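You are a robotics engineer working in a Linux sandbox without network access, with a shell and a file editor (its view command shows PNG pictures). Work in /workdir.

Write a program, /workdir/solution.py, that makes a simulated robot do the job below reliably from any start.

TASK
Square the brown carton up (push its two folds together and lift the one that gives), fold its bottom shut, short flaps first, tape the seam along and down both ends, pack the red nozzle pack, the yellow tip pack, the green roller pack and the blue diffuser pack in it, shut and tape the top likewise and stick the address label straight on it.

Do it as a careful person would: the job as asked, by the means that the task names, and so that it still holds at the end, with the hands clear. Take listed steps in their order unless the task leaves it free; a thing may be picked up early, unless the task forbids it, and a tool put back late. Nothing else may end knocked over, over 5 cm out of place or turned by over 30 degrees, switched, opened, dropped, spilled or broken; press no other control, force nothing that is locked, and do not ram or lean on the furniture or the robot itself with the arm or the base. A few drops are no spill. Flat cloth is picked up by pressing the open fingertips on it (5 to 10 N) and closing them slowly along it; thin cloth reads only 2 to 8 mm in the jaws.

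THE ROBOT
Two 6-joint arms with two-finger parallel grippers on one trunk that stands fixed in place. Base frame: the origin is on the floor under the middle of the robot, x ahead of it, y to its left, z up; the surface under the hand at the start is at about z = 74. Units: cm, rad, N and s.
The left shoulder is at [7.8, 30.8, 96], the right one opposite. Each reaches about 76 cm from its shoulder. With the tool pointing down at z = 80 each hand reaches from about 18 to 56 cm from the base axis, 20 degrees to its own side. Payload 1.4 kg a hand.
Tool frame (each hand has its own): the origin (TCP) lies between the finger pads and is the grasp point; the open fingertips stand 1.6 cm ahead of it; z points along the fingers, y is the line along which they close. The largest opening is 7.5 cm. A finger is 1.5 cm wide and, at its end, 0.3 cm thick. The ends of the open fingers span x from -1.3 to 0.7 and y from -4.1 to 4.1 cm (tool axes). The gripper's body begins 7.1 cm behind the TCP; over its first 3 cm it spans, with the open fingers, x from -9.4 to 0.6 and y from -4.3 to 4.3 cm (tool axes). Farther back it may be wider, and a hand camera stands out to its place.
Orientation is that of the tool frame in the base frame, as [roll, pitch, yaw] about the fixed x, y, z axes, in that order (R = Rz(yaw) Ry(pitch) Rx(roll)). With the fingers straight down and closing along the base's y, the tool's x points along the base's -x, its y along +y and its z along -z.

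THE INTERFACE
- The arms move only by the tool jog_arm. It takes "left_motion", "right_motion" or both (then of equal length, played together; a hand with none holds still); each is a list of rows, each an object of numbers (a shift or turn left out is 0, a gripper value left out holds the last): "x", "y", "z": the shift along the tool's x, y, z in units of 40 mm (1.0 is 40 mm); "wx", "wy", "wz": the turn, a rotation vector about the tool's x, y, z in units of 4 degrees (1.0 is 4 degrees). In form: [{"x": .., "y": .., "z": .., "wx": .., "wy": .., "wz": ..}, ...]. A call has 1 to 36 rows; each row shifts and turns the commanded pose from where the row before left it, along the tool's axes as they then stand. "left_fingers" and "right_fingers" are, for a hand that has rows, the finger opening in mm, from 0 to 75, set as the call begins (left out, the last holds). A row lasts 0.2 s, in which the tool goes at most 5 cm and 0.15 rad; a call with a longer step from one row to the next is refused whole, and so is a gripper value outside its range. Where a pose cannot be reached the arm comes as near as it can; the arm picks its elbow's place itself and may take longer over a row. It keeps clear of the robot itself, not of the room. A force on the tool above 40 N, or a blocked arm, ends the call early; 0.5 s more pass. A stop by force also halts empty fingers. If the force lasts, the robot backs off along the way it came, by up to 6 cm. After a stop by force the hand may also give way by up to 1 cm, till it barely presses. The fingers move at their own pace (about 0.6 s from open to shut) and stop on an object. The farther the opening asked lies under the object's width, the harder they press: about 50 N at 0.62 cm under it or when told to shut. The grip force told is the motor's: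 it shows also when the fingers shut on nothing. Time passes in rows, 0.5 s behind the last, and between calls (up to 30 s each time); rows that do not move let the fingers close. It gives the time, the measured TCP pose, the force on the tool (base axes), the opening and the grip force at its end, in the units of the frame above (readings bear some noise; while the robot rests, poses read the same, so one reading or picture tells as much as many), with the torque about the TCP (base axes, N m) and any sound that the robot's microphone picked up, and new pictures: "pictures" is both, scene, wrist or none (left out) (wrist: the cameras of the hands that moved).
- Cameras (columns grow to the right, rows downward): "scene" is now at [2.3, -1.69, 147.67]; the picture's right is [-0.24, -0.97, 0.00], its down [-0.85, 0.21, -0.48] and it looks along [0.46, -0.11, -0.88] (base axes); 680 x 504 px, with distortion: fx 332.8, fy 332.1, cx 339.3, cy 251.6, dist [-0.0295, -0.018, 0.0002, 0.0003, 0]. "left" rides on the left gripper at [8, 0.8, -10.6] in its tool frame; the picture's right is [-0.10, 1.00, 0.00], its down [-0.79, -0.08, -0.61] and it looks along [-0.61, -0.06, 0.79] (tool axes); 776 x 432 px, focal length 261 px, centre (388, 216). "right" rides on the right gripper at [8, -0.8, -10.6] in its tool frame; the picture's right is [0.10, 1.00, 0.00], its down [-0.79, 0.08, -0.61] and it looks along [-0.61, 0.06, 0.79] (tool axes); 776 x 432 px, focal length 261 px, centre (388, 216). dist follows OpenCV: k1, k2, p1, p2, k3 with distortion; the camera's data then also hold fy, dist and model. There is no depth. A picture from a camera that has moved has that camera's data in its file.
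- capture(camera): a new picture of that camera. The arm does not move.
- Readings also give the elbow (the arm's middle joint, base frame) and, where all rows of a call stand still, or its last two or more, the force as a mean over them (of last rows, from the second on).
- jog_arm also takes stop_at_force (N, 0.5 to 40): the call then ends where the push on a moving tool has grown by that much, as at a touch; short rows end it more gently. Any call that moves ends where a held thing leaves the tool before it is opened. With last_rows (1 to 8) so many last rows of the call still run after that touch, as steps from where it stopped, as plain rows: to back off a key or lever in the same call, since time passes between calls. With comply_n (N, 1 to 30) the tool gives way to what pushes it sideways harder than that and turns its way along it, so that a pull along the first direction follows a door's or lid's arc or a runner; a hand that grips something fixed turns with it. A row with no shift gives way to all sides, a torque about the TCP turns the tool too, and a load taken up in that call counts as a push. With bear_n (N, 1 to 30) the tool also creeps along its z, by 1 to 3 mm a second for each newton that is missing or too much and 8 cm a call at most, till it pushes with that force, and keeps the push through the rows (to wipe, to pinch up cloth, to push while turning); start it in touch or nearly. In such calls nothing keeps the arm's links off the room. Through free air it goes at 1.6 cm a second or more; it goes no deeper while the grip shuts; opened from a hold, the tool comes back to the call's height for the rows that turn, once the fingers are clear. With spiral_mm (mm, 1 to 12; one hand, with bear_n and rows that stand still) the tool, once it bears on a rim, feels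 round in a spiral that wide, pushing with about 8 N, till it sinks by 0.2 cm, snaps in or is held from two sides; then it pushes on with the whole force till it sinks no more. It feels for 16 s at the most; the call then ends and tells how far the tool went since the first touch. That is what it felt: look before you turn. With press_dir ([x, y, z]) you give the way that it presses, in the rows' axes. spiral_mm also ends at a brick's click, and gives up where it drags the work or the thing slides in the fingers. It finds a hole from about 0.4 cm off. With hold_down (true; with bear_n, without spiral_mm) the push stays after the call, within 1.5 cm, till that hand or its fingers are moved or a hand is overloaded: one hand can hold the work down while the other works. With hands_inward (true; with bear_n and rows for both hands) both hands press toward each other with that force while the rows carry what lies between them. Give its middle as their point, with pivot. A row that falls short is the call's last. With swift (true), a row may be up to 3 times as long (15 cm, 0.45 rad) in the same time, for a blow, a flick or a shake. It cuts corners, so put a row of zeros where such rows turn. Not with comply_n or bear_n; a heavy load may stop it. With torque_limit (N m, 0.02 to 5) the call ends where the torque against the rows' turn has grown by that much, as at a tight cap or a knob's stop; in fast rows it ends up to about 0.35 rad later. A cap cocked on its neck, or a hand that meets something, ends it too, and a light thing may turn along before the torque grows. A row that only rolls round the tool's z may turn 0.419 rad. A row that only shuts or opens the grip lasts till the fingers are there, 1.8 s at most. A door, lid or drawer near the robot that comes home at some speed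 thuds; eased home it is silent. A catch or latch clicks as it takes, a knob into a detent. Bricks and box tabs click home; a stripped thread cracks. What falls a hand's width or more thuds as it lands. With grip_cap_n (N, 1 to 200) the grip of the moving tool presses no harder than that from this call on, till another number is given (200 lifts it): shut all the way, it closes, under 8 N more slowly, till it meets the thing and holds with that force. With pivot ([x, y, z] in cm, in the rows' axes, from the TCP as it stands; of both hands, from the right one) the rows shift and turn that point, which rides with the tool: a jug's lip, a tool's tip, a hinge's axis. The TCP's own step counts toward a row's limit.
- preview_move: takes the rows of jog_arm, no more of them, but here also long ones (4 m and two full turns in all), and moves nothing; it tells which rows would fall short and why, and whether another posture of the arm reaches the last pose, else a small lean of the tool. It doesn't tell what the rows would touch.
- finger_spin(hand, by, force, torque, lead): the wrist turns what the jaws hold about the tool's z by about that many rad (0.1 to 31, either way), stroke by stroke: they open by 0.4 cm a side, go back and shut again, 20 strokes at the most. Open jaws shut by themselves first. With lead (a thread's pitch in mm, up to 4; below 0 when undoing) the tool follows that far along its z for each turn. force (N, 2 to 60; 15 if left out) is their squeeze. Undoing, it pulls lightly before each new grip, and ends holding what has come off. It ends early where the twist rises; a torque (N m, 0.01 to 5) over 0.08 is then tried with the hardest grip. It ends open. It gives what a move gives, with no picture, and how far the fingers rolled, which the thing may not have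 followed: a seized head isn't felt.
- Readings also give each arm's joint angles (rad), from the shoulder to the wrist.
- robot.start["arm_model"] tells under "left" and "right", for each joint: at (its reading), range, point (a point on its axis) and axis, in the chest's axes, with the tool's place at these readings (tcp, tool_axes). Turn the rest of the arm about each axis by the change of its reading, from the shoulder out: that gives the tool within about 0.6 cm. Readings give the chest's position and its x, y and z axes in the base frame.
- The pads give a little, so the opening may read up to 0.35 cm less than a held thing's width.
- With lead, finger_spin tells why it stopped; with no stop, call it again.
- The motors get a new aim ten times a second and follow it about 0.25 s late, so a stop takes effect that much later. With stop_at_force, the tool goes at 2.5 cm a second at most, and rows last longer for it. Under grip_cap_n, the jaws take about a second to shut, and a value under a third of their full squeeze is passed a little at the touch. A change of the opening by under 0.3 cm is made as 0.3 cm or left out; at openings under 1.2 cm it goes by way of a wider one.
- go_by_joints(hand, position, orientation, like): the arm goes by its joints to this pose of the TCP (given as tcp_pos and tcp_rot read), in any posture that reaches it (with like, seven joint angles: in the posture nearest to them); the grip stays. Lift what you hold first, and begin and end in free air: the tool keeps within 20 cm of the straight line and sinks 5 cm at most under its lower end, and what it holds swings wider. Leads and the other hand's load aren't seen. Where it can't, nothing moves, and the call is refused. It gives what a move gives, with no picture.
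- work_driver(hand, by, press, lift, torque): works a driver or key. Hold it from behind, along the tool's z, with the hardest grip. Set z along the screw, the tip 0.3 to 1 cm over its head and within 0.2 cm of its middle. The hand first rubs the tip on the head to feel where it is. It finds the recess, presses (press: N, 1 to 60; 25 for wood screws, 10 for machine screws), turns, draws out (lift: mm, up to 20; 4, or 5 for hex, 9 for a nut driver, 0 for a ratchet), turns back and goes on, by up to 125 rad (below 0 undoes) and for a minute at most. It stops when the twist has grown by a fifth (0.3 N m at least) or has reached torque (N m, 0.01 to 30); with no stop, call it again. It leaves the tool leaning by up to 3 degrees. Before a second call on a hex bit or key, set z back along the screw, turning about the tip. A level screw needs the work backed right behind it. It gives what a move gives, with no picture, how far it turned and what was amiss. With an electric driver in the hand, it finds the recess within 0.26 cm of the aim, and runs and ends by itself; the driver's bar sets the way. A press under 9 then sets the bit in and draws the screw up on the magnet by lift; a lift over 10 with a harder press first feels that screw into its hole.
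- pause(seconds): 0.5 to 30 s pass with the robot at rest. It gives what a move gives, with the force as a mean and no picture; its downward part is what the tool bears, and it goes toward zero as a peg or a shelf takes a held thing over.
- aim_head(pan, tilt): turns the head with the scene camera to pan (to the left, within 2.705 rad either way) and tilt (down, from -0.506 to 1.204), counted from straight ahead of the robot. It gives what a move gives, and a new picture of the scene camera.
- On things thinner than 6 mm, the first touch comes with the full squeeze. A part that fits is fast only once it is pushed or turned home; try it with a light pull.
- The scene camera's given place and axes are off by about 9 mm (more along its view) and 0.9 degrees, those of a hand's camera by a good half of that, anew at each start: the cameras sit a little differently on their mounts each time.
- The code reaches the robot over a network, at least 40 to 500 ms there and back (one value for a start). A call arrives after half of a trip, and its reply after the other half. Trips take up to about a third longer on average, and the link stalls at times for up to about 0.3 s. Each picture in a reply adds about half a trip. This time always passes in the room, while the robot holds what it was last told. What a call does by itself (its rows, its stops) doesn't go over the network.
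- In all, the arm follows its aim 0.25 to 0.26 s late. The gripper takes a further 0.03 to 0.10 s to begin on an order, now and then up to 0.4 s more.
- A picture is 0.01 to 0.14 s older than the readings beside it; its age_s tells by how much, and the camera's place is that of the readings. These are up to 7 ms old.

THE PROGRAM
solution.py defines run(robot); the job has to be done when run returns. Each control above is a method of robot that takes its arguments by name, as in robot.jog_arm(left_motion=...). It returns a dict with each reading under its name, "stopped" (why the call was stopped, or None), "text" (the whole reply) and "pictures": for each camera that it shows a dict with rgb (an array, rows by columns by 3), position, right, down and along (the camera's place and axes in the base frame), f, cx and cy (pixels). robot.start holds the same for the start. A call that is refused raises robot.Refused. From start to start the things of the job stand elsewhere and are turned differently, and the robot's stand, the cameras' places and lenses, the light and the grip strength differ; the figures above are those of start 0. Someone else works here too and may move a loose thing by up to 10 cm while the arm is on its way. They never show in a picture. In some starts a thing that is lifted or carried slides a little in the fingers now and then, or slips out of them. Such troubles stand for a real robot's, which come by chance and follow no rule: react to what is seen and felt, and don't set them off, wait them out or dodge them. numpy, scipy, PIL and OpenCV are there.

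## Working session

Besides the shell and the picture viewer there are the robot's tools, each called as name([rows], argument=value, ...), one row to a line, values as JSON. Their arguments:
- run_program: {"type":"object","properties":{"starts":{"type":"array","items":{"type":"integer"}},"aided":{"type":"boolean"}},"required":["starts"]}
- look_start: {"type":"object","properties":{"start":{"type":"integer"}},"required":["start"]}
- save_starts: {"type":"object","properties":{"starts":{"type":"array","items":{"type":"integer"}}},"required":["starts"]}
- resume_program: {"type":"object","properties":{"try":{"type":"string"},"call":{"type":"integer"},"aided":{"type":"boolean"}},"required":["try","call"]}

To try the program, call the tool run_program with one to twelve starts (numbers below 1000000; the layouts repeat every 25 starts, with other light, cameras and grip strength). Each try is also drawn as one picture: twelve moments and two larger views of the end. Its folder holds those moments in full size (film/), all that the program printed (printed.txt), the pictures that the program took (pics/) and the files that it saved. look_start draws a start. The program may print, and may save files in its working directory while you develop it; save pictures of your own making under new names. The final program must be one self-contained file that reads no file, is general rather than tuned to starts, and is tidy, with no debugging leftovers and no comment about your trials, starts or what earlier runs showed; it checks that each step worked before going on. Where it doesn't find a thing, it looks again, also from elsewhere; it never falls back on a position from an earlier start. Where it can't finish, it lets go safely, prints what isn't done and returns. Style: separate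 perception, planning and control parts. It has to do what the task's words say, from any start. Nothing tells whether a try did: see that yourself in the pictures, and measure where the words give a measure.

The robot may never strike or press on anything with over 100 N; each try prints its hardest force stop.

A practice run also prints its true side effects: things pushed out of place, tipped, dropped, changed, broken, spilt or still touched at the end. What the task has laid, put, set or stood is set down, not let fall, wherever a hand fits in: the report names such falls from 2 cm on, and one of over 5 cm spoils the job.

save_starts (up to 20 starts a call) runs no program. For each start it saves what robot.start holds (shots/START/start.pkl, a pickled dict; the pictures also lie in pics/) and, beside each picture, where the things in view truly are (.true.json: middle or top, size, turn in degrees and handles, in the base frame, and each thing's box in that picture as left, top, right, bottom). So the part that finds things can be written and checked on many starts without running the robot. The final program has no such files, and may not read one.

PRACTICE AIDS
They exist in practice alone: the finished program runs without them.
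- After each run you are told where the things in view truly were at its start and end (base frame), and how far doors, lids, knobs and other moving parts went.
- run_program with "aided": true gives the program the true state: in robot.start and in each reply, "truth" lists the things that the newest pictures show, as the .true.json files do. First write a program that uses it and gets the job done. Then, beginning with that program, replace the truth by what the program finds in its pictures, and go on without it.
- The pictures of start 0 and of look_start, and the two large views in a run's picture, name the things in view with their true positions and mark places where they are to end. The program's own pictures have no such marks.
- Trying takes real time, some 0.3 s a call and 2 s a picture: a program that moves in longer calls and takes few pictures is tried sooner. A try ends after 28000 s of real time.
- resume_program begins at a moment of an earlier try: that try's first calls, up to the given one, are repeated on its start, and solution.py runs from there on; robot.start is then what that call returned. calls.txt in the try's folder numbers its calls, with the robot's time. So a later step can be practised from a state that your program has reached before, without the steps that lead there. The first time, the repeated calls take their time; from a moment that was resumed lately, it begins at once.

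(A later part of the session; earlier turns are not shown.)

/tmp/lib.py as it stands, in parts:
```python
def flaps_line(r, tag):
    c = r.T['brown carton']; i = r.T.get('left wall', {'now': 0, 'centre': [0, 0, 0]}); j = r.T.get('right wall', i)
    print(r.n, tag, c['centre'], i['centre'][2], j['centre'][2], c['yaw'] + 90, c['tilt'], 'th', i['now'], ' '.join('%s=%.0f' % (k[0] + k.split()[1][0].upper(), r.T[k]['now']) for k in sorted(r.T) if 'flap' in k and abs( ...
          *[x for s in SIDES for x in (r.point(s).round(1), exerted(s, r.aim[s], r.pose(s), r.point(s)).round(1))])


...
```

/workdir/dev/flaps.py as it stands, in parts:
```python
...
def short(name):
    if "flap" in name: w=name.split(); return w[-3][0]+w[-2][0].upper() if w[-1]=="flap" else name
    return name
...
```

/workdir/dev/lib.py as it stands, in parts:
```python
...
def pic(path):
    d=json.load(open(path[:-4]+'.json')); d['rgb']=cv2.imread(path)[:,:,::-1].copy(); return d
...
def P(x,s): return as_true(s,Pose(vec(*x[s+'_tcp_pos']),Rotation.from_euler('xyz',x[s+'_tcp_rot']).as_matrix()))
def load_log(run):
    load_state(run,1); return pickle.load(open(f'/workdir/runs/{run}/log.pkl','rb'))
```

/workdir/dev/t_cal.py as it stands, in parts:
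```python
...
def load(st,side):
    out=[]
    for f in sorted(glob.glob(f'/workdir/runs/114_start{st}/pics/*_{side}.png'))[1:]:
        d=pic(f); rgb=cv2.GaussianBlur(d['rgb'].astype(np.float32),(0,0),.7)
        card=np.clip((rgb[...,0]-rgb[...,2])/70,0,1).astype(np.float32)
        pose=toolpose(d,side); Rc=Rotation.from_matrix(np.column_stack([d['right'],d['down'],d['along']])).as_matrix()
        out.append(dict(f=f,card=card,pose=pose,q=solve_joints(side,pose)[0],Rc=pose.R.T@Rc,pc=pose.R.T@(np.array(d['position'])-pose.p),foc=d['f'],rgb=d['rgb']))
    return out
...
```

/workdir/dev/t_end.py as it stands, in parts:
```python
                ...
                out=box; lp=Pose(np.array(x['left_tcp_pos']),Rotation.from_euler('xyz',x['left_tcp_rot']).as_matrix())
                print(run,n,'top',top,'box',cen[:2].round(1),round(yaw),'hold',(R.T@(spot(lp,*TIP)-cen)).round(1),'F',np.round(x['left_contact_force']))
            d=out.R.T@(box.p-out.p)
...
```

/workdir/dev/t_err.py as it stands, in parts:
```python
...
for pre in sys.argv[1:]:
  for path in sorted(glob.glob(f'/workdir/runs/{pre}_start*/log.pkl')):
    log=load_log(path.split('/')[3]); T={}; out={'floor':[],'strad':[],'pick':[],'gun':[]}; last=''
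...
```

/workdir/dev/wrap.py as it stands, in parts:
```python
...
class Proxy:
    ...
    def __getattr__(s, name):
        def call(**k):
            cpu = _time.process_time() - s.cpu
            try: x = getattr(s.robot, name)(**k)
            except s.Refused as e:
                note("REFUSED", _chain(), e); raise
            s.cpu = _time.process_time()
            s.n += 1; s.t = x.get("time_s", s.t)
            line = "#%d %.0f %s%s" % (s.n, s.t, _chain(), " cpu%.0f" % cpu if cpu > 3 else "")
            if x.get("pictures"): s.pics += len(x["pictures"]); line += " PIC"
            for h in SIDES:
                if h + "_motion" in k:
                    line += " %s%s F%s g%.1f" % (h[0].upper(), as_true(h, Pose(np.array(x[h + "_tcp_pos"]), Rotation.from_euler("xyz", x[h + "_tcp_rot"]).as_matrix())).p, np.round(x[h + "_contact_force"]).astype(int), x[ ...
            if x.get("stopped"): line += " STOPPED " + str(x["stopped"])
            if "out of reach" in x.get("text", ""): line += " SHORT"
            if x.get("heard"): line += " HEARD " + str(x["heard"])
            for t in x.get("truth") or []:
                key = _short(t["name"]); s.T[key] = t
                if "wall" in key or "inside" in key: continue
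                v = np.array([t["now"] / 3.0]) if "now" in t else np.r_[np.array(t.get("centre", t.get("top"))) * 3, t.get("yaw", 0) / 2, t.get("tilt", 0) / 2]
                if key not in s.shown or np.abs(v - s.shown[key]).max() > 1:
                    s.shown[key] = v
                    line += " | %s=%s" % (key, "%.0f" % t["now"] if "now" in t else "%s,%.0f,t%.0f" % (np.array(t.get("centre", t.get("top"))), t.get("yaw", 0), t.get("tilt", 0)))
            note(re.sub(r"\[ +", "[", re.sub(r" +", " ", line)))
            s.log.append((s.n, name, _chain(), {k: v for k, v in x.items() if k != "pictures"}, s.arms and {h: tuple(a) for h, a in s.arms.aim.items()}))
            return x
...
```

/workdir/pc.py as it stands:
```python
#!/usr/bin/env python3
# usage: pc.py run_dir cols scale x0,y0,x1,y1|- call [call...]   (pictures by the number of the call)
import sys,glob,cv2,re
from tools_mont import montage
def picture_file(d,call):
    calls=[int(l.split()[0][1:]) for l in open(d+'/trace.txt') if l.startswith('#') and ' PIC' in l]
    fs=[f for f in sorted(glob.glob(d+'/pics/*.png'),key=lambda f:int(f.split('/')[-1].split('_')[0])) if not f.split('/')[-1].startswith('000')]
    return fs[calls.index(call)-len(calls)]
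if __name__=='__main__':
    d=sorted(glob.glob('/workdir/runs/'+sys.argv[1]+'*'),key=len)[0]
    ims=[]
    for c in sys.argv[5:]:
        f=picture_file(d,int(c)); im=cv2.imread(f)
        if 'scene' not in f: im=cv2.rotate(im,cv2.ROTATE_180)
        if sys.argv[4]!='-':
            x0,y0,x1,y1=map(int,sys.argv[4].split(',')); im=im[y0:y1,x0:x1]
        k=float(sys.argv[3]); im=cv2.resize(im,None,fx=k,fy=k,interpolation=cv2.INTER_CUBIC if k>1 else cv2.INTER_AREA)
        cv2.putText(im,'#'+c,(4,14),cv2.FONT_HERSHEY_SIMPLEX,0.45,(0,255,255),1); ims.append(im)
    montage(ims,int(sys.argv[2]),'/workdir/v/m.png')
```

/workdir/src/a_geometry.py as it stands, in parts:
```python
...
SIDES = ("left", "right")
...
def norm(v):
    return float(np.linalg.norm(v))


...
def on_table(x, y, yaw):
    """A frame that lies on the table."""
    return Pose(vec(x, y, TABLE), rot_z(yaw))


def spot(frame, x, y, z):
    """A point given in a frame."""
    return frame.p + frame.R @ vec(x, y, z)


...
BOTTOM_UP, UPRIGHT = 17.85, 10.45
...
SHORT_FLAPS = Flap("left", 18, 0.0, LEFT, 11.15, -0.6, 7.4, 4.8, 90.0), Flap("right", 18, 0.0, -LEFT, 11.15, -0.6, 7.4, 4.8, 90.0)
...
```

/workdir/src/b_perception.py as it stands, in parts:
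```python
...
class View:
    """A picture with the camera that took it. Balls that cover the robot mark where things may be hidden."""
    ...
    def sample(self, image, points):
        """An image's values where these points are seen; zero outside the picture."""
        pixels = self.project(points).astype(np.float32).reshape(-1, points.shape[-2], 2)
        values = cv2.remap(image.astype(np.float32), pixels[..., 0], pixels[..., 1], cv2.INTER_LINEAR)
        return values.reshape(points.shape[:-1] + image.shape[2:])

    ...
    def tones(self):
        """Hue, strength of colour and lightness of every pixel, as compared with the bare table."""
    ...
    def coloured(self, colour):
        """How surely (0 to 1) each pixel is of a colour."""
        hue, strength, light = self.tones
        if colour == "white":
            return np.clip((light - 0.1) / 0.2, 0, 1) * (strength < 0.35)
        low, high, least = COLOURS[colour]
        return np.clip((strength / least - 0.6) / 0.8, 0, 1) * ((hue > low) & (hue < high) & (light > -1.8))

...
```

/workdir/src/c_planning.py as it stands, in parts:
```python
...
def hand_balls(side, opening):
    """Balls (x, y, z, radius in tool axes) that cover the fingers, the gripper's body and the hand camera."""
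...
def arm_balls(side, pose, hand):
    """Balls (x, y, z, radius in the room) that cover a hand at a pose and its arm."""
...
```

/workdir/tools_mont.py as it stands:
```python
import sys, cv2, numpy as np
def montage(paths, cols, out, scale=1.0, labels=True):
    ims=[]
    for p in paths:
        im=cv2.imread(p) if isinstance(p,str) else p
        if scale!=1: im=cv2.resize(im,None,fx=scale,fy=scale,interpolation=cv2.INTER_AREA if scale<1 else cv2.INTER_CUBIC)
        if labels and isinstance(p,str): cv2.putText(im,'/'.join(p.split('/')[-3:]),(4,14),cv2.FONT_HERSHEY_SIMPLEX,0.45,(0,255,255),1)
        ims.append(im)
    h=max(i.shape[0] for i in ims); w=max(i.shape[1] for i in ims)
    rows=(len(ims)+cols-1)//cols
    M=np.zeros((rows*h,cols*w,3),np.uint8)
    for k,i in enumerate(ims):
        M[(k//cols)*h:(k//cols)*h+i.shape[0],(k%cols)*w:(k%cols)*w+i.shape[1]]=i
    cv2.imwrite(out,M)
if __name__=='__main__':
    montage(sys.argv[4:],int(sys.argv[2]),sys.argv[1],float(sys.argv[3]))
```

```bash
cd /workdir; sed -n 156,209p src/e_job.py; sed -n 459,553p src/e_job.py; sed -n 751,763p src/e_job.py
```

```text
    def see_pack_below(self, side, name):
        pack = self.bench.packs[name]
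        fit = find_pack_below(self.eyes.hand(side), name, pack)
        seen = on_table(*fit.values)
        if trusted(fit) and not alike(seen, pack, 2.5, 20.0):
            self.bench.packs[name] = Pack(*seen, pack.size)
        expect(fit.misfit < 0.3 and alike(seen, pack, 2.5, 20.0), f"the {name} pack has moved")
        return seen

    def lay_packs_flat(self):
        """Tips over the packs that have landed on end."""
        bench = self.bench
        for name in [name for name, pack in bench.packs.items() if pack.size[2] > 5.0]:
            plan = plan_tipping(bench.packs[name], bench.blocks(name), bench.table)
            if plan:
                side, (start, end) = plan
                self.arms.travel({other(side): PARKED[other(side)], side: start}, bench.blocks(), keep=1.5)
                self.arms.settle({side: start})
                self.arms.move({side: [self.arms.lagging(side, pose) for pose in (end, shifted(end, UP * 4.0))]}, step=0.6)
                self.park()
                self.see_things()

    def take_pack(self, side, name, pick):
        arms, bench = self.arms, self.bench
        pack = bench.packs[name]
        hover = HOVER + pack.size[2] - PACKS[name][2]
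        over = pick_pose(pack, pick, hover)
        arms.travel({other(side): PARKED[other(side)], side: over}, bench.blocks())
        arms.settle({side: over}, {side: FULL_OPENING})
        seen = self.see_pack_below(side, name)
        arms.move({side: [arms.lagging(side, pick_pose(seen, pick, height)) for height in (hover - 0.5, 0.0)]}, step=1.2)
        if arms.pose(side).p[2] > TABLE + GRIP_HEIGHT + 0.5:
            arms.move({side: shifted(arms.aim[side], UP * (TABLE + GRIP_HEIGHT - arms.pose(side).p[2]))})
        if arms.pose(side).p[2] < TABLE + GRIP_HEIGHT + 1.0:
            arms.grip(side, 0.0, 20.0)
        if not 2.2 < arms.opening(side) < 6.6:
            arms.let_go(side, FULL_OPENING)
            arms.move({side: shifted(arms.aim[side], UP * (HOVER + 1.0))}, step=1.5)
            raise Trouble(f"the {name} pack is not in the jaws")
        pick, (length, width, _) = pick._replace(skew=0), pack.size
        hand, body = pick_pose(pack, pick), [spot(pack, end * (length - width) / 2, 0, width / 2) for end in (-1, 1)]
        arms.load[side] = np.array([np.r_[hand.R.T @ (point - hand.p), width / 2] for point in body])
        self.held = side, name, pick, bench.packs.pop(name)
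        arms.move({side: shifted(arms.aim[side], UP * HOVER)}, step=1.5)

    def put_pack(self, place):
        arms, bench = self.arms, self.bench
        side, name, pick, _ = self.held
        arms.travel({side: pick_pose(place, pick, HOVER)}, bench.blocks(), keep=1.5)
        arms.move({side: [arms.lagging(side, pick_pose(place, pick, height)) for height in (1.0, -0.5)]})
        bench.packs[name], self.held = place, None
        arms.let_go(side, min(arms.opening(side) + 2.2, FULL_OPENING))
        arms.move({side: shifted(arms.aim[side], UP * (HOVER + 0.5))}, step=1.8)

    def fold(self, top):
        self.attempt(self.fold_short_flaps, top)
        self.unfolded = list(LONG_FLAPS)
        self.attempt(self.fold_long_flaps, top)

    def fold_short_flaps(self, top):
        """Tucks both short flaps in at once; one that stays behind is folded on its own."""
        folded = [False, False]
        for turn in range(4):
            self.true_up() if top == BOTTOM_UP and not any(folded) else self.shift_box(self.station, 4.0, 12.0)
            if turn or top == UPRIGHT:
                self.spread_long_flaps(top)
            if any(folded):
                self.fold_flap(top, *SHORT_FLAPS[::-1 if folded[0] else 1])
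            felt = self.tuck_short_flaps(top)
            seen = self.see_carton(standing_form(top, len(SHORT_FLAPS)))[:2]
            folded = (felt > 118.0) & (seen > 55.0)
            if all(folded):
                return
        raise Trouble("the short flaps do not stay down")

    def spread_long_flaps(self, top):
        """Bends the long flaps a little outward, since one that leans inward catches the short flaps."""
        ways = expect(plan_spreading(self.bench.carton, top, self.bench.blocks("carton")), "the long flaps cannot be spread")
        self.approach({side: way[0] for side, way in ways.items()})
        self.arms.move({side: way[1:] for side, way in ways.items()})
        self.arms.pause(3.0)
        self.arms.move({side: way[-3::-1] for side, way in ways.items()}, step=1.6)

    def tuck_short_flaps(self, top):
        """Leads a fingertip along the arc of each short flap, a little ahead of the angle that is felt and the harder the more
        the flap lags, and holds it there till the crease has set. Returns the angles that were reached."""
        arms, box = self.arms, self.bench.carton

        def hands(angles, efforts=0.0, back=0.0):
            return {flap.side: tucking_pose(box, top, flap, angle, effort, back) for flap, angle, effort in zip(SHORT_FLAPS, np.broadcast_to(angles, 2), np.broadcast_to(efforts, 2))}

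        def felt():
            return np.array([flap_angle(box, top, flap, arms.point(flap.side)) for flap in SHORT_FLAPS])

        self.approach(hands(0, back=FLAP_STAND_OFF))
        angles, efforts, along = np.full(2, 15.0), np.ones(2), box.R @ LEFT
        arms.move(together([hands(0, back=3.0), hands(0, 0.6), hands(angles, efforts)]), step=0.9)
        box = shifted(box, along * np.mean([(arms.point(side) - spot(pose, *TIP)) @ along for side, pose in hands(angles).items()]))
        for _ in range(14):
            efforts = np.clip(efforts * np.where(felt() < angles - 11.0, 1.25, 0.8), 1.0, 3.1)
            angles = np.minimum(np.clip(felt(), 8.0, felt().min() + 20.0) + 21.0, TUCKED)
            arms.move(hands(angles, efforts), step=0.8)
            if felt().min() > 0.8 * TUCKED:
                arms.move(hands(TUCKED, 1.0), step=0.8)
                arms.settle(hands(TUCKED))
                arms.pause(15.0)
                break
        reached = felt()
        away = [hands(np.minimum(reached, angle)) for angle in np.arange(TUCKED - 18.0, 25.0, -20.0)]
        arms.move(together(away + [hands(np.minimum(reached, 15.0), back=FLAP_STAND_OFF)]), step=1.6, turn=5.0)
        return reached

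    def fold_long_flaps(self, top):
        """Folds the long flaps in turn. The far one can be seen well, and is folded again if it springs back far."""
        for least in (48.0, 45.0, 40.0, 30.0, 30.0, 30.0):
            if self.unfolded:
                far = len(self.unfolded) == len(LONG_FLAPS)
                self.shift_for_taping(top, 3.5, 11.0, -np.inf)
                felt = self.fold_flap(top, *LONG_FLAPS[::1 if far else -1])
                seen = self.see_carton(standing_form(top, len(FLAPS) - 1))[len(SHORT_FLAPS)]
                if (seen > least if far else felt):
                    self.unfolded.pop(0)
        expect(not self.unfolded, "a long flap does not stay down")
        self.bench.form = standing_form(top, len(FLAPS))

    def fold_flap(self, top, flap, opposite):
        """Folds one flap flat, pushing the harder the more the fingertip lags, while the other hand braces the box.
        Returns whether the fingertip was felt to end on the flat flap."""
        arms, push, slid = self.arms, 0.0, 0.0
        hands = functools.partial(single_fold, self.bench.carton, top, flap, opposite)
        self.approach(hands(SINGLE_FOLD[0]), {each.side: each.opening for each in (flap, opposite)})
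        arms.move(together([hands(step) for step in SINGLE_FOLD[1:3]]), step=0.9)
        for step in SINGLE_FOLD[3:]:
            for _ in range(4):
                arms.move(hands(step, push, slid), step=0.9)
                (inside, above), (braced, _) = (from_hinge(self.bench.carton, top, each, arms.point(each.side)) for each in (flap, opposite))
                slid = float(np.clip(-0.5 - braced, -2.5, 2.5))
                lag = step[0] + slid - inside
                push = float(np.clip(push + 1.3 * lag / flap.force, -0.7, 1.0))
                if lag < 1.1:
                    break
            push *= 0.7
        folded = 3.0 < inside - slid < 6.7 and -1.5 < above < 3.0
        if folded:
            arms.pause(6.0)
        arms.move(together([hands((*step[:3], 0.0, 0.0), 0.0, slid) for step in SINGLE_FOLD[-2::-1]]), step=1.6, turn=5.0, fingers=dict.fromkeys(SIDES, 0.0))
        return folded

    # --- The tape ---
    def pack(self, name):
        """Puts a pack in its slot. For one that has slipped and is not on the table, the hand's camera looks into the box."""
        arms, bench = self.arms, self.bench
        self.lay_packs_flat()
        self.shift_box(self.station, 2.5, 8.0)
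        if name in bench.packs:
            self.take_pack("left", name, expect(plan_pick(name, bench.packs[name], bench.blocks(name)), f"the {name} pack cannot be taken"))
            self.lower_pack(packing_way(bench.carton, SLOTS[name]))
        else:
            arms.travel({"left": peering_pose(bench.carton)}, bench.blocks(), keep=1.5)
            expect(shows_inside(self.eyes.hand("left"), name, bench.carton), f"the {name} pack is not seen in the box")
        bench.loose.remove(name)
```

```bash
cd /workdir; sed -n 243,434p src/c_poses.py
```

```text
# --- The flaps ---

# A flap springs back by two fifths, so the short ones are bent far into the box.
FLAP_STAND_OFF, TUCKED = 5.2, 148.0

# The way of a hand that folds one flap: how far inside and above the hinge its tip is, its pitch and its efforts inward and down.
SINGLE_FOLD = ((-5.7, 6.3, 4, 0.0, 0.0), (-3.2, 4.8, 4, 0.15, 0.0), (0.0, 4.5, 4, 0.7, 0.3), (1.7, 4.1, 5, 0.7, 0.45), (3.3, 3.7, 8, 0.7, 0.6),
               (4.3, 2.9, 14, 0.55, 0.8), (5.0, 1.6, 22, 0.35, 0.95), (5.3, 0.0, 32, 0.1, 1.3))
BRACING_PITCH = {"left": 45, "right": 58}


def flap_pose(box, top, flap, inside, above, pitch, inward=0.0, down=0.0, lean=1.0):
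    """A fingertip at a flap's hinge. At a low pitch the fingers' sloping backs push the flap by its edge."""
    tip = spot(box, *flap.out * (flap.half - inside) + UP * (top + flap.rise + above))
    axes = pointing(pitch, azimuth_of(-flap.out), -INWARD[flap.side] * flap.lean * lean)
    return bearing(flap.side, placing(tip, box.R @ axes), (tip, -flap.force * (inward * box.R @ flap.out + down * UP)))


def tucking_pose(box, top, flap, angle, effort=0.0, back=0.0):
    """The fingertip on a short flap that stands at an angle, or that far back from it."""
    radius, way = np.interp(angle, (90, 130), (5.9, 6.2)), np.interp(angle, (35, 75, 90, 140), (28, 66, 88, 140))
    pitch = np.interp(angle, (0, 15, 35, 60, 90, 130, TUCKED), (9, 14, 21, 34, 38, 24, 20))
    return flap_pose(box, top, flap, radius * sin(angle) - back, radius * cos(angle) + 0.25 * back, pitch,
                     min(effort, 1.5) * cos(way), effort * sin(way), np.interp(angle, (30, 70), (1, 0)))


def single_fold(box, top, flap, opposite, step, push=0.0, slid=0.0):
    """Both hands' poses at a step of folding one flap, with a further push and the box slid that far, while the other hand
    braces the wall under the opposite flap."""
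    inside, above, pitch, inward, down = step
    return {flap.side: flap_pose(box, top, flap, inside + slid, above, pitch, inward + push, down),
            opposite.side: flap_pose(box, top, opposite, -0.8 if inward else -3.8, -2.2, BRACING_PITCH[opposite.side], inward + push, 0.0,
                                     1.4 if opposite.lean > 30 else 1.0)}


def from_hinge(box, top, flap, tip):
    """How far inside and above a flap's hinge a fingertip is."""
    return vec(flap.half - (tip - box.p) @ box.R @ flap.out, tip[2] - TABLE - top - flap.rise)


def flap_angle(box, top, flap, tip):
    """The angle of a flap on which a fingertip lies; zero if that has slid down to the hinge."""
    inside, above = from_hinge(box, top, flap, tip)
    return math.degrees(math.atan2(inside, above)) if math.hypot(inside, above) > 3.0 else 0.0


def tucking_fitness(box, top, blocks):
    return min(fitness(flap.side, [tucking_pose(box, top, flap, 0, 0.0, FLAP_STAND_OFF)] + [tucking_pose(box, top, flap, angle, 1.0) for angle in (0, 45, 90, 130)],
                       hand_balls(flap.side, 0.0), blocks) for flap in SHORT_FLAPS)


def folding_fitness(box, top, blocks):
    steps = [single_fold(box, top, *pair, step) for pair in (LONG_FLAPS, LONG_FLAPS[::-1]) for step in SINGLE_FOLD[:1] + SINGLE_FOLD[1::3]]
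    return min(fitness(flap.side, [step[flap.side] for step in steps], hand_balls(flap.side, flap.opening), blocks) for flap in LONG_FLAPS)


def spreading_way(box, top, side, pitch, lean):
    """A shut hand's poses from above the open box to the inside of a long flap, and bending that outward."""
    def at(out, along, above, force=0.0):
        tip = spot(box, INWARD[side] * out, -INWARD[side] * along, top + above)
        return bearing(side, placing(tip, box.R @ rot_y(-lean) @ pointing(pitch, 90 * INWARD[side])), (tip, box.R @ AHEAD * INWARD[side] * force))
    return [at(4.0, 4.0, 11.0), at(4.0, 4.0, 5.2), at(6.0, 1.5, 5.2), at(7.2, 0.0, 5.2, 2.0), at(9.0, 0.0, 5.0, 5.5)]


def plan_spreading(box, top, blocks):
    """Both hands' ways for bending the long flaps outward, or None."""
    ends = [block_on(shifted(box, box.R @ flap.out * flap.half), (2 * flap.reach, 0.3, top + FLAP)) for flap in SHORT_FLAPS]
    ways = {side: [spreading_way(box, top, side, pitch, lean) for pitch in (25, 35, 45) for lean in range(-20, 31, 10)] for side in SIDES}
    usable = [[(fitness(side, way, hand_balls(side, 0.0), [*blocks, *ends, *ROBOT_BLOCKS]), way) for way in ways[side]] for side in SIDES]

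    def rate(pair):
        (left_margin, left), (right_margin, right) = pair
        apart = min(ball_clearance(*(arm_balls(side, pose, hand_balls(side, 0.0)) for side, pose in zip(SIDES, poses))) for poses in zip(left, right))
        return min(left_margin, right_margin, (apart - 2.5) / 25)

    pair = best_of(list(itertools.product(*usable)), rate, lambda pair: -0.05 * sum(abs(way[0].R[:, 2] @ UP) for _, way in pair) + 0.1)
    return pair and {side: way for side, (_, way) in zip(SIDES, pair)}


def straddle_pose(box, height, force=0.0):
    """The open left hand with one fingertip on each long flap."""
    point = spot(box, 0, 3.0, height)
    return bearing("left", placing(point, box.R @ pointing(40, -90)), (point, -UP * force))


# --- The packs ---

# Where a pack goes in the box: the hand's place across and along, its lean and pitch, and how far off its middle the pack is held.
Slot = namedtuple("Slot", "across along lean pitch overhang")
SLOTS = {"red": Slot(-2.7, -1.8, -7, 12, 2.4), "yellow": Slot(3.6, -6.0, 12, 34, -1.2),
         "green": Slot(-2.9, -6.2, -7, 34, -0.6), "blue": Slot(4.0, -1.8, 12, 12, 2.0)}
GRIP_HEIGHT, BOX_FLOOR, HOVER = 2.4, 0.7, 5.0

# How a pack is taken: the hand's azimuth as seen from the pack, its pitch, how far off its middle the pack is held, and
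# by how much the jaws turn the pack as they shut.
Pick = namedtuple("Pick", "azimuth pitch overhang skew", defaults=[0])


def pick_pose(pack, pick, height=0.0):
    way = pack.R @ rot_z(pick.azimuth + pick.skew)
    return Pose(pack.p + way @ vec(pick.overhang, 0, GRIP_HEIGHT + height), way @ pointing(pick.pitch))


def picks_of(pack, overhang, skews=(0,)):
    length, width, _ = pack.size
    overhang = float(np.clip(overhang, 1.5 - length / 2, length / 2 - 1.5))
    return [Pick(azimuth, pitch, overhang, skew) for azimuth in range(0, 360, 90 if length < 5.5 else 180)
            for pitch in (6, 12, 20, 27, 34, 40, 45) for skew in skews if (width + 2 * sin(abs(skew))) / cos(skew) < 6.5]


def pick_fitness(side, pack, pick, blocks):
    return fitness(side, [pick_pose(pack, pick), pick_pose(pack, pick, HOVER)], hand_balls(side, FULL_OPENING), blocks)


def plan_pick(name, pack, blocks, least=0.0):
    """How the left hand takes a pack so that it will lie level in its slot, or None."""
    slot = SLOTS[name]
    picks = [pick for pick in picks_of(pack, slot.overhang) if abs(pick.pitch - slot.pitch) <= 22]
    return best_of(picks, lambda pick: pick_fitness("left", pack, pick, blocks) - least, lambda pick: 0.006 * abs(pick.pitch - slot.pitch))


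def plan_set_aside(side, name, pack, blocks, needed, table, standing, margin):
    """A pick and a free place for a pack, outside the needed room, from which the left hand can pack it later; or None."""
    def rate(option):
        pick, place = option
        solid, straight = pack_block(place), pick._replace(skew=0)
        if not within(table, corners(solid), margin) or reach_margin(side, pick_pose(place, straight)) < 0.02:
            return -1.0
        room = min(gap_between(solid, needed) + 2.8 - margin, gap_between(solid, blocks) - margin)
        if room < 0 or not plan_pick(name, place, [*blocks, *standing], 0.04):
            return -1.0
        return min(0.08 + room / 25, usable[pick], pick_fitness(side, place, straight, blocks))

    usable = {pick: pick_fitness(side, pack, pick, blocks) - 0.02 for pick in picks_of(pack, 0.0, (0, 14, -14, 27, -27, 38, -38))}
    picks = sorted((pick for pick in usable if usable[pick] > 0), key=lambda pick: 0.002 * abs(pick.pitch - 25) + 0.005 * abs(pick.skew) - usable[pick])
    options = [(pick, Pack(*on_table(x, y, azimuth - pick.azimuth), pack.size)) for pick in picks[:3] for azimuth in (-90, -45, 0, 45)
               for x in np.arange(26.0, 66.0, 2.5) for y in np.arange(-10.0, 45.0, 2.5)]
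    return best_of(options, rate, lambda option: 0.0012 * norm(option[1].p - vec(42, 38, TABLE)) + 0.003 * abs(option[0].skew))


def plan_tipping(pack, blocks, table):
    """A hand, and its poses before and after it pushes the top of a standing pack over; or None."""
    length, width, height = pack.size

    def way(side, sign, turn, pitch):
        axes = pointing(pitch, azimuth_from(side, pack.p) + turn)
        return [placing(spot(pack, 0, sign * across, height - 1.4), axes) for across in (-width / 2 - 4.0, width / 2 + 2.5)]

    def rate(choice):
        side, (start, end) = choice[0], way(*choice)
        lying = block_on(pack, (length, height, width), y=choice[1] * (width + height) / 2)
        return min(fitness(side, [start], hand_balls(side, 0.0), [*blocks, pack_block(pack)]), fitness(side, [end], hand_balls(side, 0.0), blocks),
                   gap_between(lying, blocks) / 30 + 0.01, edge_distance(table, corners(lying)) / 30)

    choice = best_of(itertools.product(SIDES, (-1, 1), (0, -40, 40), (10, 25, 40)), rate, lambda choice: 0.001 * choice[3])
    return choice and (choice[0], way(*choice))


def packing_pose(box, across, along, height, lean, pitch):
    return Pose(spot(box, across, along, height), box.R @ rot_y(-lean) @ pointing(pitch, -90))


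def packing_way(box, slot):
    """The left hand's poses from above the open box down to a slot."""
    low = BOX_FLOOR + GRIP_HEIGHT
    return [packing_pose(box, *place) for place in ((0, -5.6, 22.0, 6, 38), (0, -6.1, 11.5, 3, 36),
            (slot.across, slot.along - 0.2, low + 3.5, slot.lean, slot.pitch), (slot.across, slot.along, low, slot.lean, slot.pitch))]


def peering_pose(box):
    """The left hand's camera over the floor of the open box."""
    return packing_pose(box, 2.0, 2.0, 22.0, 18, 10)


def plan_station(blocks, table):
    """Where the box stands while it is rolled and packed and its short flaps are folded."""
    def rate(box):
        packing = [pose for slot in SLOTS.values() for pose in packing_way(box, slot)]
        rating = min(0.06 + edge_distance(table, corners(box_block(box, 0))) / 25, 0.04 + gap_between(block_on(box, (26, 24, 1)), blocks) / 25,
                     0.04 + fitness("left", packing, hand_balls("left", 0.0), blocks),
                     *(0.04 + tucking_fitness(box, top, blocks) for top in (BOTTOM_UP, UPRIGHT)))
        grip = shifted(box, UP * HALF_WIDTH)
        return rating if rating > 0.03 and plan_roll(grip, box, BOTTOM_UP - ROLLING_GRIP, box_block(box, 0), blocks) else 0.0

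    places = [on_table(x, y, 0) for x in range(34, 52) for y in range(-9, 6)]
    return best_of(places, rate, lambda box: 0.004 * norm(box.p - vec(42.5, -3.5, TABLE)))


def room_needed(station):
    """The room that the box and the hands take at the station, with what the box hides behind it."""
    return [block_on(station, (80.0, 60.0, 10.0), x=22.0, y=-12.0)]
```

```bash
cd /workdir; sed -n '440,478p' runs/112_start13/trace.txt | sed -E 's/\| (red|yellow|green|blue)=[^|]*//g; s/<fold_long_flaps<fold//' | cut -c1-200; ls runs/112_start13/film; grep -n "green" runs/112_start13/trace.txt | sed -E 's/^([0-9]+):(#[0-9]+ [0-9]+ [a-z_<]*).*(green=[^|]*).*/\2 \3/' | grep "green=" | tail -12
```

```text
#342 796 move<settle<tuck_short_flaps<fold_short_flaps L[40.7 3.6 79.6] F[-1 -2 1] g0.0 R[45.4 -10.6 82.1] F[-2 9 14] g0.0
#343 798 move<settle<tuck_short_flaps<fold_short_flaps L[41.6 2.4 80. ] F[2 -4 -2] g0.0 R[44.7 -10.9 80.7] F[0 11 15] g0.0 | C=[51.1 -4.1 79.2],-78,t90 
#344 799 move<settle<tuck_short_flaps<fold_short_flaps L[41.6 2.4 80.1] F[3 -7 -1] g0.0 R[44.7 -11.1 80.5] F[-4 11 18] g0.0
#345 814 pause<tuck_short_flaps<fold_short_flaps<fold | rT=131
#346 820 move<tuck_short_flaps<fold_short_flaps<fold L[39.4 9.5 92. ] F[-3 2 0] g0.0 R[44.5 -19.3 92.5] F[2 2 0] g0.0 | C=[51.2 -10.5 79.2],-80,t90 | rT=30 | lT=98
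#347 820 picture<scene<find<see_carton PIC
    find_carton  [ 43.8 -12.3   9.8  84.   85.8  -1.1  83.6] misfit 0.01 seen 0.86
--- attempt fold_long_flaps at call 347
#348 838 move<travel<approach<squeeze_along cpu12 L[41. 2.9 81.2] F[-1 0 0] g0.0 R[45.4 -27.3 81.4] F[-2 0 0] g0.0 | rT=34
#349 838 picture<scene<find<see_carton PIC
    find_carton  [ 43.8 -12.3  10.1  92.4  91.5  -0.6 -14.3] misfit 0.02 seen 0.95
#350 840 move<squeeze_along<shift_box<shift_for_taping L[41.6 -0.1 81.5] F[-2 6 1] g0.0 R[44.7 -24. 81.2] F[2 -7 -1] g0.0
#351 845 move<squeeze_along<shift_box<shift_for_taping L[31.5 -3. 81. ] F[-6 4 -1] g0.0 R[51.6 -15.9 80.8] F[0 -3 -2] g0.0 | C=[46. -2.5 79.2],-32,t90 
#352 848 move<squeeze_along<shift_box<shift_for_taping L[28.3 -1.7 80.7] F[0 -1 0] g0.0 R[55.1 -17.1 81.5] F[-10 1 0] g0.0
#353 848 picture<scene<find<see_carton PIC
    find_carton  [42.  -9.8 57.5 85.8 85.6 -6.8 70.3] misfit 0.03 seen 0.93
#354 857 move<travel<approach<fold_flap L[45.6 7.9 101.6] F[-4 2 -2] g0.0 R[32.5 -26.6 86.5] F[-1 2 0] g0.0
#355 858 move<travel<approach<fold_flap L[48.1 2.2 91.4] F[-3 2 0] g0.0 R[34.9 -20.8 82.9] F[-1 0 1] g0.0
#356 860 move<settle<approach<fold_flap L[48.4 2. 91.8] F[-3 4 0] g0.0 R[35.1 -20.6 82.8] F[1 0 0] g7.4
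#357 860 picture<scene<find<see_carton PIC
    find_carton  [ 42.5  -9.3  59.   89.9  90.   -2.1 -15.2] misfit 0.01 seen 0.89
#358 863 move<fold_flap L[46.5 -1.8 91.4] F[2 9 6] g0.0 R[36.8 -18.1 83.2] F[-3 -3 0] g7.4 | C=[45.7 -3.2 79.3],-30,t90 | fT=5
#359 864 move<fold_flap L[46.4 -2. 91.5] F[2 12 8] g0.0 R[36.8 -18.1 83.2] F[-3 -3 -1] g7.4
#360 866 move<fold_flap L[46.3 -2.5 91.6] F[3 16 9] g0.0 R[36.7 -18.1 83. ] F[-5 -8 -2] g7.4 | bT=-10
#361 867 move<fold_flap L[46.2 -3. 91.8] F[6 17 9] g0.0 R[36.6 -18.2 83. ] F[-9 -13 1] g7.4 | C=[45.7 -3.6 79.6],-31,t91 
#362 868 move<fold_flap L[46.2 -3. 91.9] F[6 16 9] g0.0 R[36.6 -18.2 83. ] F[-8 -12 1] g7.4
#363 869 move<fold_flap L[46.2 -3.4 91.9] F[5 14 10] g0.0 R[36.5 -18.4 82.8] F[-9 -8 2] g7.4 | bT=-6
#364 870 move<fold_flap L[46.1 -3.6 92.1] F[7 16 12] g0.0 R[36.4 -18.4 82.7] F[-9 -13 1] g7.4 | C=[45.9 -4. 79.9],-31,t93 
#365 871 move<fold_flap L[46.1 -3.7 92.1] F[6 19 11] g0.0 R[36.4 -18.4 82.7] F[-9 -13 2] g7.4
#366 872 move<fold_flap L[46.1 -3.7 92.1] F[6 18 12] g0.0 R[36.4 -18.4 82.7] F[-9 -13 1] g7.4
#367 873 move<fold_flap L[46.6 -3.7 91.4] F[5 16 13] g0.0 R[36.5 -18.8 82.6] F[-5 -9 -2] g7.4 | C=[46.1 -4.5 79.4],-32,t91 
#368 874 move<fold_flap L[46.5 -4. 91.5] F[6 21 13] g0.0 R[36.5 -18.8 82.6] F[-8 -11 0] g7.4
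#369 875 move<fold_flap L[46.5 -3.9 91.5] F[8 19 12] g0.0 R[36.5 -18.8 82.6] F[-8 -11 0] g7.4
#370 876 move<fold_flap L[46.5 -3.9 91.5] F[7 18 12] g0.0 R[36.5 -18.8 82.6] F[-9 -12 0] g7.4
#371 878 move<fold_flap L[47.1 -4.4 91.1] F[1 18 17] g0.0 R[36.6 -19.1 82.5] F[-6 -11 3] g7.4 | C=[46.5 -5.1 79.3],-33,t90 
#372 878 move<fold_flap L[47. -4.6 91.2] F[4 20 16] g0.0 R[36.6 -19.1 82.5] F[-9 -11 0] g7.4
#373 879 move<fold_flap L[47. -4.6 91.2] F[5 19 16] g0.0 R[36.6 -19.1 82.5] F[-9 -12 1] g7.4
#374 880 move<fold_flap L[47. -4.6 91.2] F[6 20 15] g0.0 R[36.6 -19.1 82.5] F[-8 -11 2] g7.4
#375 882 move<fold_flap L[48.7 -5.1 91.9] F[1 1 3] g0.0 R[36.3 -20. 81.8] F[-1 -2 1] g7.4 STOPPED stopped in row 6 (left hand): the arm was blocked (hand on something outside); the commanded pose is n
00_0s.png
01_155s.png
02_335s.png
03_519s.png
04_597s.png
05_745s.png
06_820s.png
07_909s.png
08_956s.png
09_999s.png
10_1044s.png
11_1104s.png
#452 1021 move<fold_flap<fold_long_flaps<fold green=[47.3 -14.8 76.3],-115,t0 
#456 1025 move<fold_flap<fold_long_flaps<fold green=[47.3 -15.2 76.5],-116,t2 
#459 1028 move<fold_flap<fold_long_flaps<fold green=[47.4 -15.8 76.3],-117,t0 
#463 1032 move<fold_flap<fold_long_flaps<fold green=[47.7 -16.5 76.3],-118,t0 
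#467 1037 move<fold_flap<fold_long_flaps<fold green=[48. -17.3 76.3],-120,t0 
#471 1044 move<fold_flap<fold_long_flaps<fold green=[47.2 -18. 76.3],-113,t0 
#476 1056 move<squeeze_along<shift_box<shift_for_taping green=[47.1 -14.5 76.3],-118,t0 
#483 1072 move<fold_flap<fold_long_flaps<fold green=[47.1 -15.1 76.3],-117,t0 
#488 1078 move<fold_flap<fold_long_flaps<fold green=[47.2 -15.5 76.4],-117,t2 
#491 1081 move<fold_flap<fold_long_flaps<fold green=[47.2 -15.9 76.3],-118,t0
#495 1085 move<fold_flap<fold_long_flaps<fold green=[47.4 -16.7 76.3],-119,t0 
#499 1090 move<fold_flap<fold_long_flaps<fold green=[47.8 -17.5 76.3],-121,t0 
```

```bash
cd /workdir; grep "PIC" runs/112_start13/trace.txt | awk '{print $1}' | tr '\n' ' ' | sed 's/.*#34[0-9]//' | cut -c1-200
```

```text
 #353 #357 #382 #383 #385 #389 #392 #418 #419 #423 #439 #440 #442 #446 #449 #472 #474 #478 #481 
```

```bash
cd /workdir; sed -n '420,441p' runs/112_start13/trace.txt | sed -E 's/\| (red|yellow|green|blue)=[^|]*//g; s/<fold_short_flaps<fold//' | cut -c1-180;  ./pc.py 112_start13 3 2 230,120,460,340 347 349 353; python3 - <<'E'
import cv2
a=cv2.imread('/workdir/v/m.png'); b=cv2.imread('/workdir/runs/112_start13/film/06_820s.png'); print(a.shape,b.shape)
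E
```

```text
    find_carton  [42.6 -5.3 10.3 -0.5  0.  -5.6 -3.6] misfit 0.02 seen 0.48
#324 764 move<spread_long_flaps L[32.5 -6.5 90.8] F[5 0 2] g0.0 R[51.9 -5. 91.2] F[-10 -2 0] g0.0 | C=[50.5 -2.5 79.2],-76,t90 | bT=-29 | fT=-14
#325 768 pause<spread_long_flaps
#326 771 move<spread_long_flaps L[36.8 -1.3 96.2] F[0 0 -3] g0.0 R[47. -9.7 96.5] F[1 0 0] g0.0 | bT=-14 | fT=-3
#327 776 move<travel<approach<tuck_short_flaps L[39.2 11.1 92.5] F[1 1 1] g0.0 R[44.5 -21.6 92.7] F[-4 0 -1] g0.0
#328 777 picture<scene<find<see_carton PIC
    find_carton  [43.3 -4.8 15.   2.5 -2.7 -1.2 -4.3] misfit 0.01 seen 0.88
#329 781 move<tuck_short_flaps L[40.3 4.2 90.7] F[0 2 2] g0.0 R[42.9 -14.9 91.2] F[0 -4 1] g0.0 | lT=25 | rT=23
#330 782 move<tuck_short_flaps L[40.5 2.9 89.3] F[-3 4 2] g0.0 R[43.2 -13.4 89.8] F[-1 -5 0] g0.0 | lT=45 | rT=41
#331 784 move<tuck_short_flaps L[41.1 2. 87.6] F[-4 4 4] g0.0 R[43.1 -12.6 88.2] F[1 -3 4] g0.0 | lT=68 | rT=59
#332 785 move<tuck_short_flaps L[41.3 1.6 85.2] F[0 1 5] g0.0 R[43.1 -12.1 86.2] F[-4 -2 4] g0.0 | lT=100 | rT=86
#333 787 move<tuck_short_flaps L[41.2 1.6 82.2] F[-4 1 2] g0.0 R[43.1 -11.8 83.9] F[-1 1 3] g0.0 | lT=130 | rT=113
#334 789 move<tuck_short_flaps L[40.6 3.6 79.8] F[-2 -1 1] g0.0 R[43.2 -11.3 82.6] F[0 3 6] g0.0 | lT=161 | rT=123
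#335 790 move<tuck_short_flaps L[40.7 3.7 79.6] F[1 -5 2] g0.0 R[43.8 -11.2 82.5] F[0 6 7] g0.0
#336 790 move<tuck_short_flaps L[40.7 3.6 79.6] F[-1 -2 2] g0.0 R[43.9 -11.2 82.5] F[1 8 9] g0.0
#337 791 move<tuck_short_flaps L[40.7 3.6 79.6] F[0 -3 2] g0.0 R[43.8 -11.2 82.4] F[-3 6 11] g0.0
#338 792 move<tuck_short_flaps L[40.7 3.6 79.6] F[0 -3 2] g0.0 R[43.8 -11.2 82.3] F[-2 7 11] g0.0
#339 793 move<tuck_short_flaps L[40.7 3.6 79.6] F[0 -2 2] g0.0 R[43.7 -11.1 82.2] F[0 8 12] g0.0
#340 794 move<tuck_short_flaps L[40.7 3.6 79.6] F[0 -2 3] g0.0 R[43.5 -10.9 82. ] F[-6 6 14] g0.0
#341 795 move<tuck_short_flaps L[40.7 3.6 79.6] F[1 -3 3] g0.0 R[44. -10.8 82.1] F[-3 6 10] g0.0
#342 796 move<settle<tuck_short_flaps<fold_short_flaps L[40.7 3.6 79.6] F[-1 -2 1] g0.0 R[45.4 -10.6 82.1] F[-2 9 14] g0.0
#343 798 move<settle<tuck_short_flaps<fold_short_flaps L[41.6 2.4 80. ] F[2 -4 -2] g0.0 R[44.7 -10.9 80.7] F[0 11 15] g0.0 | C=[51.1 -4.1 79.2],-78,t90 
(440, 1380, 3) (400, 640, 3)
```

View /workdir/v/m.png

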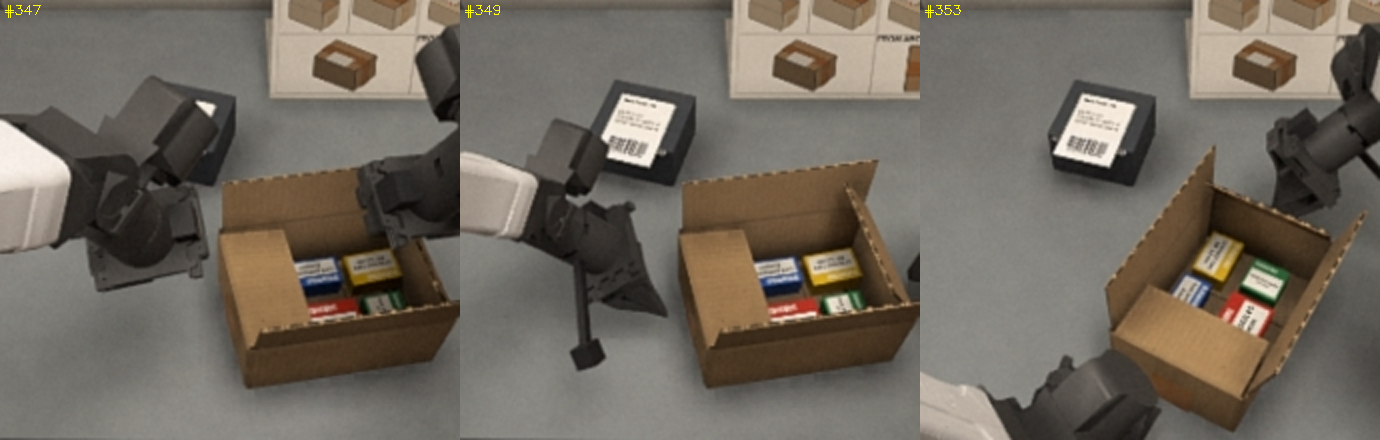

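```bash
cd /workdir/dev; cat > t_tuck.py <<'E'
from lib import *
for pre in sys.argv[1:]:
  for path in sorted(glob.glob(f'/workdir/runs/{pre}_start*/log.pkl')):
    run=path.split('/')[3]; log=load_log(run); T={}; out=[]; n_moves=0; fmax=0
    for i,(n,name,chain,x,aim) in enumerate(log):
        for t in x.get('truth') or []: T[t['name']]=t
        if 'tuck_short' in chain and name=='jog_arm' and 'travel' not in chain and 'approach' not in chain:
            n_moves+=1; last=x
        if 'tuck_short' in chain and 'approach' not in chain and 'tuck_short' not in log[i+1][2]:
            w='top' if T['brown carton']['centre'][2]<81 else 'bottom'
            out.append('%s#%d n%d held %s F %s -> %s'%(w[0],n,n_moves,held,F,[round(T[f'brown carton {s} {w} flap']['now']) for s in SIDES])); n_moves=0
        if 'tuck_short' in chain:
            w='top' if T['brown carton']['centre'][2]<81 else 'bottom'
            held=[round(T[f'brown carton {s} {w} flap']['now']) for s in SIDES]; F=[round(norm(x[s+'_contact_force'])) for s in SIDES] if 'left_contact_force' in x else None
    print(run.replace('start',''),' | '.join(out).replace(', ',','))
E
python3 t_tuck.py 112 113
```

```text
112_13 b#73 n11 held [159,162] F [1,3] -> [95,98] | t#346 n17 held [159,131] F [8,19] -> [98,30]
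112_14 b#105 n12 held [162,160] F [3,8] -> [98,97]
112_15 b#131 n11 held [152,160] F [2,1] -> [90,96] | t#449 n16 held [110,18] F [3,27] -> [85,4] | t#491 n13 held [157,133] F [5,21] -> [96,79]
112_17 
112_18 b#94 n11 held [157,159] F [2,2] -> [94,96] | t#316 n11 held [159,141] F [5,14] -> [97,86]
112_19 b#109 n11 held [149,151] F [1,1] -> [89,90]
112_20 b#152 n10 held [36,22] F [7,2] -> [19,11]
112_22 b#106 n11 held [154,155] F [2,2] -> [92,92] | t#329 n11 held [156,141] F [4,11] -> [95,86]
112_23 b#116 n11 held [154,156] F [2,3] -> [91,93] | t#356 n11 held [156,141] F [6,12] -> [93,86]
112_24 b#149 n10 held [44,14] F [5,2] -> [24,10]
112_8 b#106 n11 held [161,160] F [3,8] -> [98,98] | t#358 n17 held [157,142] F [6,16] -> [96,85]
112_9 
113_14 b#106 n11 held [162,157] F [4,10] -> [99,96] | t#366 n11 held [160,141] F [5,18] -> [98,86]
113_19 b#138 n10 held [146,157] F [2,2] -> [85,96] | t#414 n11 held [158,141] F [2,7] -> [96,86]
113_2 b#125 n12 held [159,163] F [7,3] -> [97,99] | t#614 n16 held [161,121] F [5,15] -> [97,72] | t#654 n9 held [159,141] F [10,14] -> [97,86]
113_20 
113_24 b#128 n10 held [36,26] F [2,2] -> [20,17]
113_9 
```

```bash
cd /workdir/dev; cat > t_short2.py <<'E'
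from lib import *
sys.argv,args=sys.argv[:1],sys.argv[1:]
from pc import picture_file
rows=[]
for pre in args:
  for path in sorted(glob.glob(f'/workdir/runs/{pre}_start*/log.pkl')):
    run=path.split('/')[3]; log=load_log(run); T={}
    st=pickle.load(open(f'/workdir/runs/{run}/states.pkl','rb'))
    e=dict(st[1][2][1]['eyes'][1]); mount=np.array((e['mount'] if 'mount' in e else e['mounts'][1]['scene'])[1])
    lines=open(f'/workdir/runs/{run}/trace.txt').read().split('\n')
    fits={}
    for a,b in zip(lines,lines[1:]):
        if a.startswith('#') and 'PIC' in a and 'find_carton' in b: fits[int(a.split()[0][1:])]=[float(v) for v in b.split('[')[1].split(']')[0].split()]
    for i,(n,name,chain,x,aim) in enumerate(log):
        for t in x.get('truth') or []: T[t['name']]=t
        if 'left_tcp_pos' in x: last=x
        if n in fits and len(fits[n])==7:
            if T['brown carton']['tilt']<80: continue
            w='top' if T['brown carton']['centre'][2]<81 else 'bottom'; top=UPRIGHT if w=='top' else BOTTOM_UP
            ang=[T[f'brown carton {s} {w} flap']['now'] for s in('left','right','front','back')]
            if max(ang[2:])>25: continue
            v=View(pic(picture_file(f'/workdir/runs/{run}',n)),mount,np.vstack([arm_balls(s,P(last,s),hand_balls(s,0.0)) for s in SIDES]))
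            box=on_table(*fits[n][:3])
            for k,flap in enumerate(SHORT_FLAPS):
                pts=np.array([[spot(box,x_,flap.out[1]*y,top-0.6) for x_ in np.arange(-6,6.1,.5)] for y in np.arange(5,10.1,.5)])
                hid=v.sample(v.hidden,pts)>.5
                rays=v.position-pts; up=pts+rays*(7.9/rays[...,2:]); loc=(up-box.p)@box.R
                hid|=(np.abs(loc[...,0])>7.0)
                if (~hid).sum()<40: continue
                l=v.sample(v.tones[2],pts)[~hid]; c=v.sample(v.coloured('card'),pts)[~hid]
                ref=np.median(v.sample(v.tones[2],np.array([[spot(box,7.7,y,top+z) for y in np.arange(-6,6.1,1)] for z in (3,4,5,6)])))
                rows.append((run,n,w[0],k,ang[k],(~hid).sum(),np.percentile(l,10),np.median(l),np.percentile(l,90),c.mean(),ref,fits[n][2]))
pickle.dump(rows,open('/tmp/short.pkl','wb'))
A=np.array([r[3:] for r in rows]); W=np.array([r[2] for r in rows])
for w in 'bt':
  for k in(0,1):
    for lo,hi in((-50,15),(15,60),(60,200)):
        m=(W==w)&(A[:,0]==k)&(A[:,1]>=lo)&(A[:,1]<hi)
        if m.any(): print(w,k,lo,hi,m.sum(),*['%s %s'%(nm,np.percentile(f[m],[0,10,50,90,100])) for nm,f in(('p10',A[:,3]),('spread',A[:,5]-A[:,3]),('card',A[:,6]))])
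E
python3 t_short2.py 112 113 109 | sed 's/  */ /g'
```

```text
Traceback (most recent call last):
  File "/workdir/dev/t_short2.py", line 13, in <module>
    if a.startswith('#') and 'PIC' in a and 'find_carton' in b: fits[int(a.split()[0][1:])]=[float(v) for v in b.split('[')[1].split(']')[0].split()]
                                                                                                               ~~~~~~~~~~~~^^^
IndexError: list index out of range
```

```bash
cd /workdir/dev; sed -i "s/and 'find_carton' in b:/and 'find_carton' in b and '[' in b:/" t_short2.py; python3 t_short2.py 112 113 109 | sed 's/  */ /g'
```

```text
b 0 -50 15 114 p10 [-1.3 -1.13 -0.89 -0.71 -0.28] spread [0.09 0.3 0.37 0.59 0.81] card [0.35 0.54 0.99 1. 1. ]
b 0 15 60 22 p10 [-1.53 -1.28 -0.8 -0.38 -0.28] spread [0.06 0.11 0.41 0.62 0.64] card [0.82 0.9 0.98 1. 1. ]
b 0 60 200 81 p10 [-0.27 -0.19 -0.09 -0.04 -0.01] spread [0.09 0.11 0.17 0.29 0.32] card [1. 1. 1. 1. 1.]
b 1 -50 15 131 p10 [-1.49 -1.39 -1.03 -0.82 -0.38] spread [0.12 0.34 0.46 0.78 0.96] card [0.78 0.96 0.98 1. 1. ]
b 1 15 60 5 p10 [-1.29 -1.17 -0.95 -0.89 -0.85] spread [0.25 0.26 0.56 0.77 0.87] card [0.99 1. 1. 1. 1. ]
b 1 60 200 81 p10 [-0.84 -0.65 -0.1 -0.04 -0.01] spread [0.14 0.16 0.2 0.35 0.52] card [1. 1. 1. 1. 1.]
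t 0 -50 15 78 p10 [-1.22 -1.06 -0.93 -0.81 -0.68] spread [0.44 0.62 0.7 0.78 1.28] card [0.61 0.82 1. 1. 1. ]
t 0 15 60 3 p10 [-0.85 -0.83 -0.75 -0.68 -0.66] spread [0.55 0.56 0.58 0.6 0.6 ] card [1. 1. 1. 1. 1.]
t 0 60 200 108 p10 [-0.44 -0.2 -0.11 -0.05 0.01] spread [0.08 0.1 0.15 0.24 0.43] card [1. 1. 1. 1. 1.]
t 1 -50 15 125 p10 [-1.59 -1.44 -1.12 -0.92 -0.78] spread [0.4 0.7 1.22 1.44 1.65] card [0.75 0.79 0.88 1. 1. ]
t 1 15 60 18 p10 [-1.86 -1.84 -1.69 -1.57 -1.37] spread [0.69 0.7 0.77 1.05 1.5 ] card [0.83 0.84 0.89 0.93 0.93]
t 1 60 200 84 p10 [-1.24 -0.68 -0.13 -0.02 0.04] spread [0.1 0.13 0.17 0.51 1.25] card [0.93 1. 1. 1. 1. ]
```

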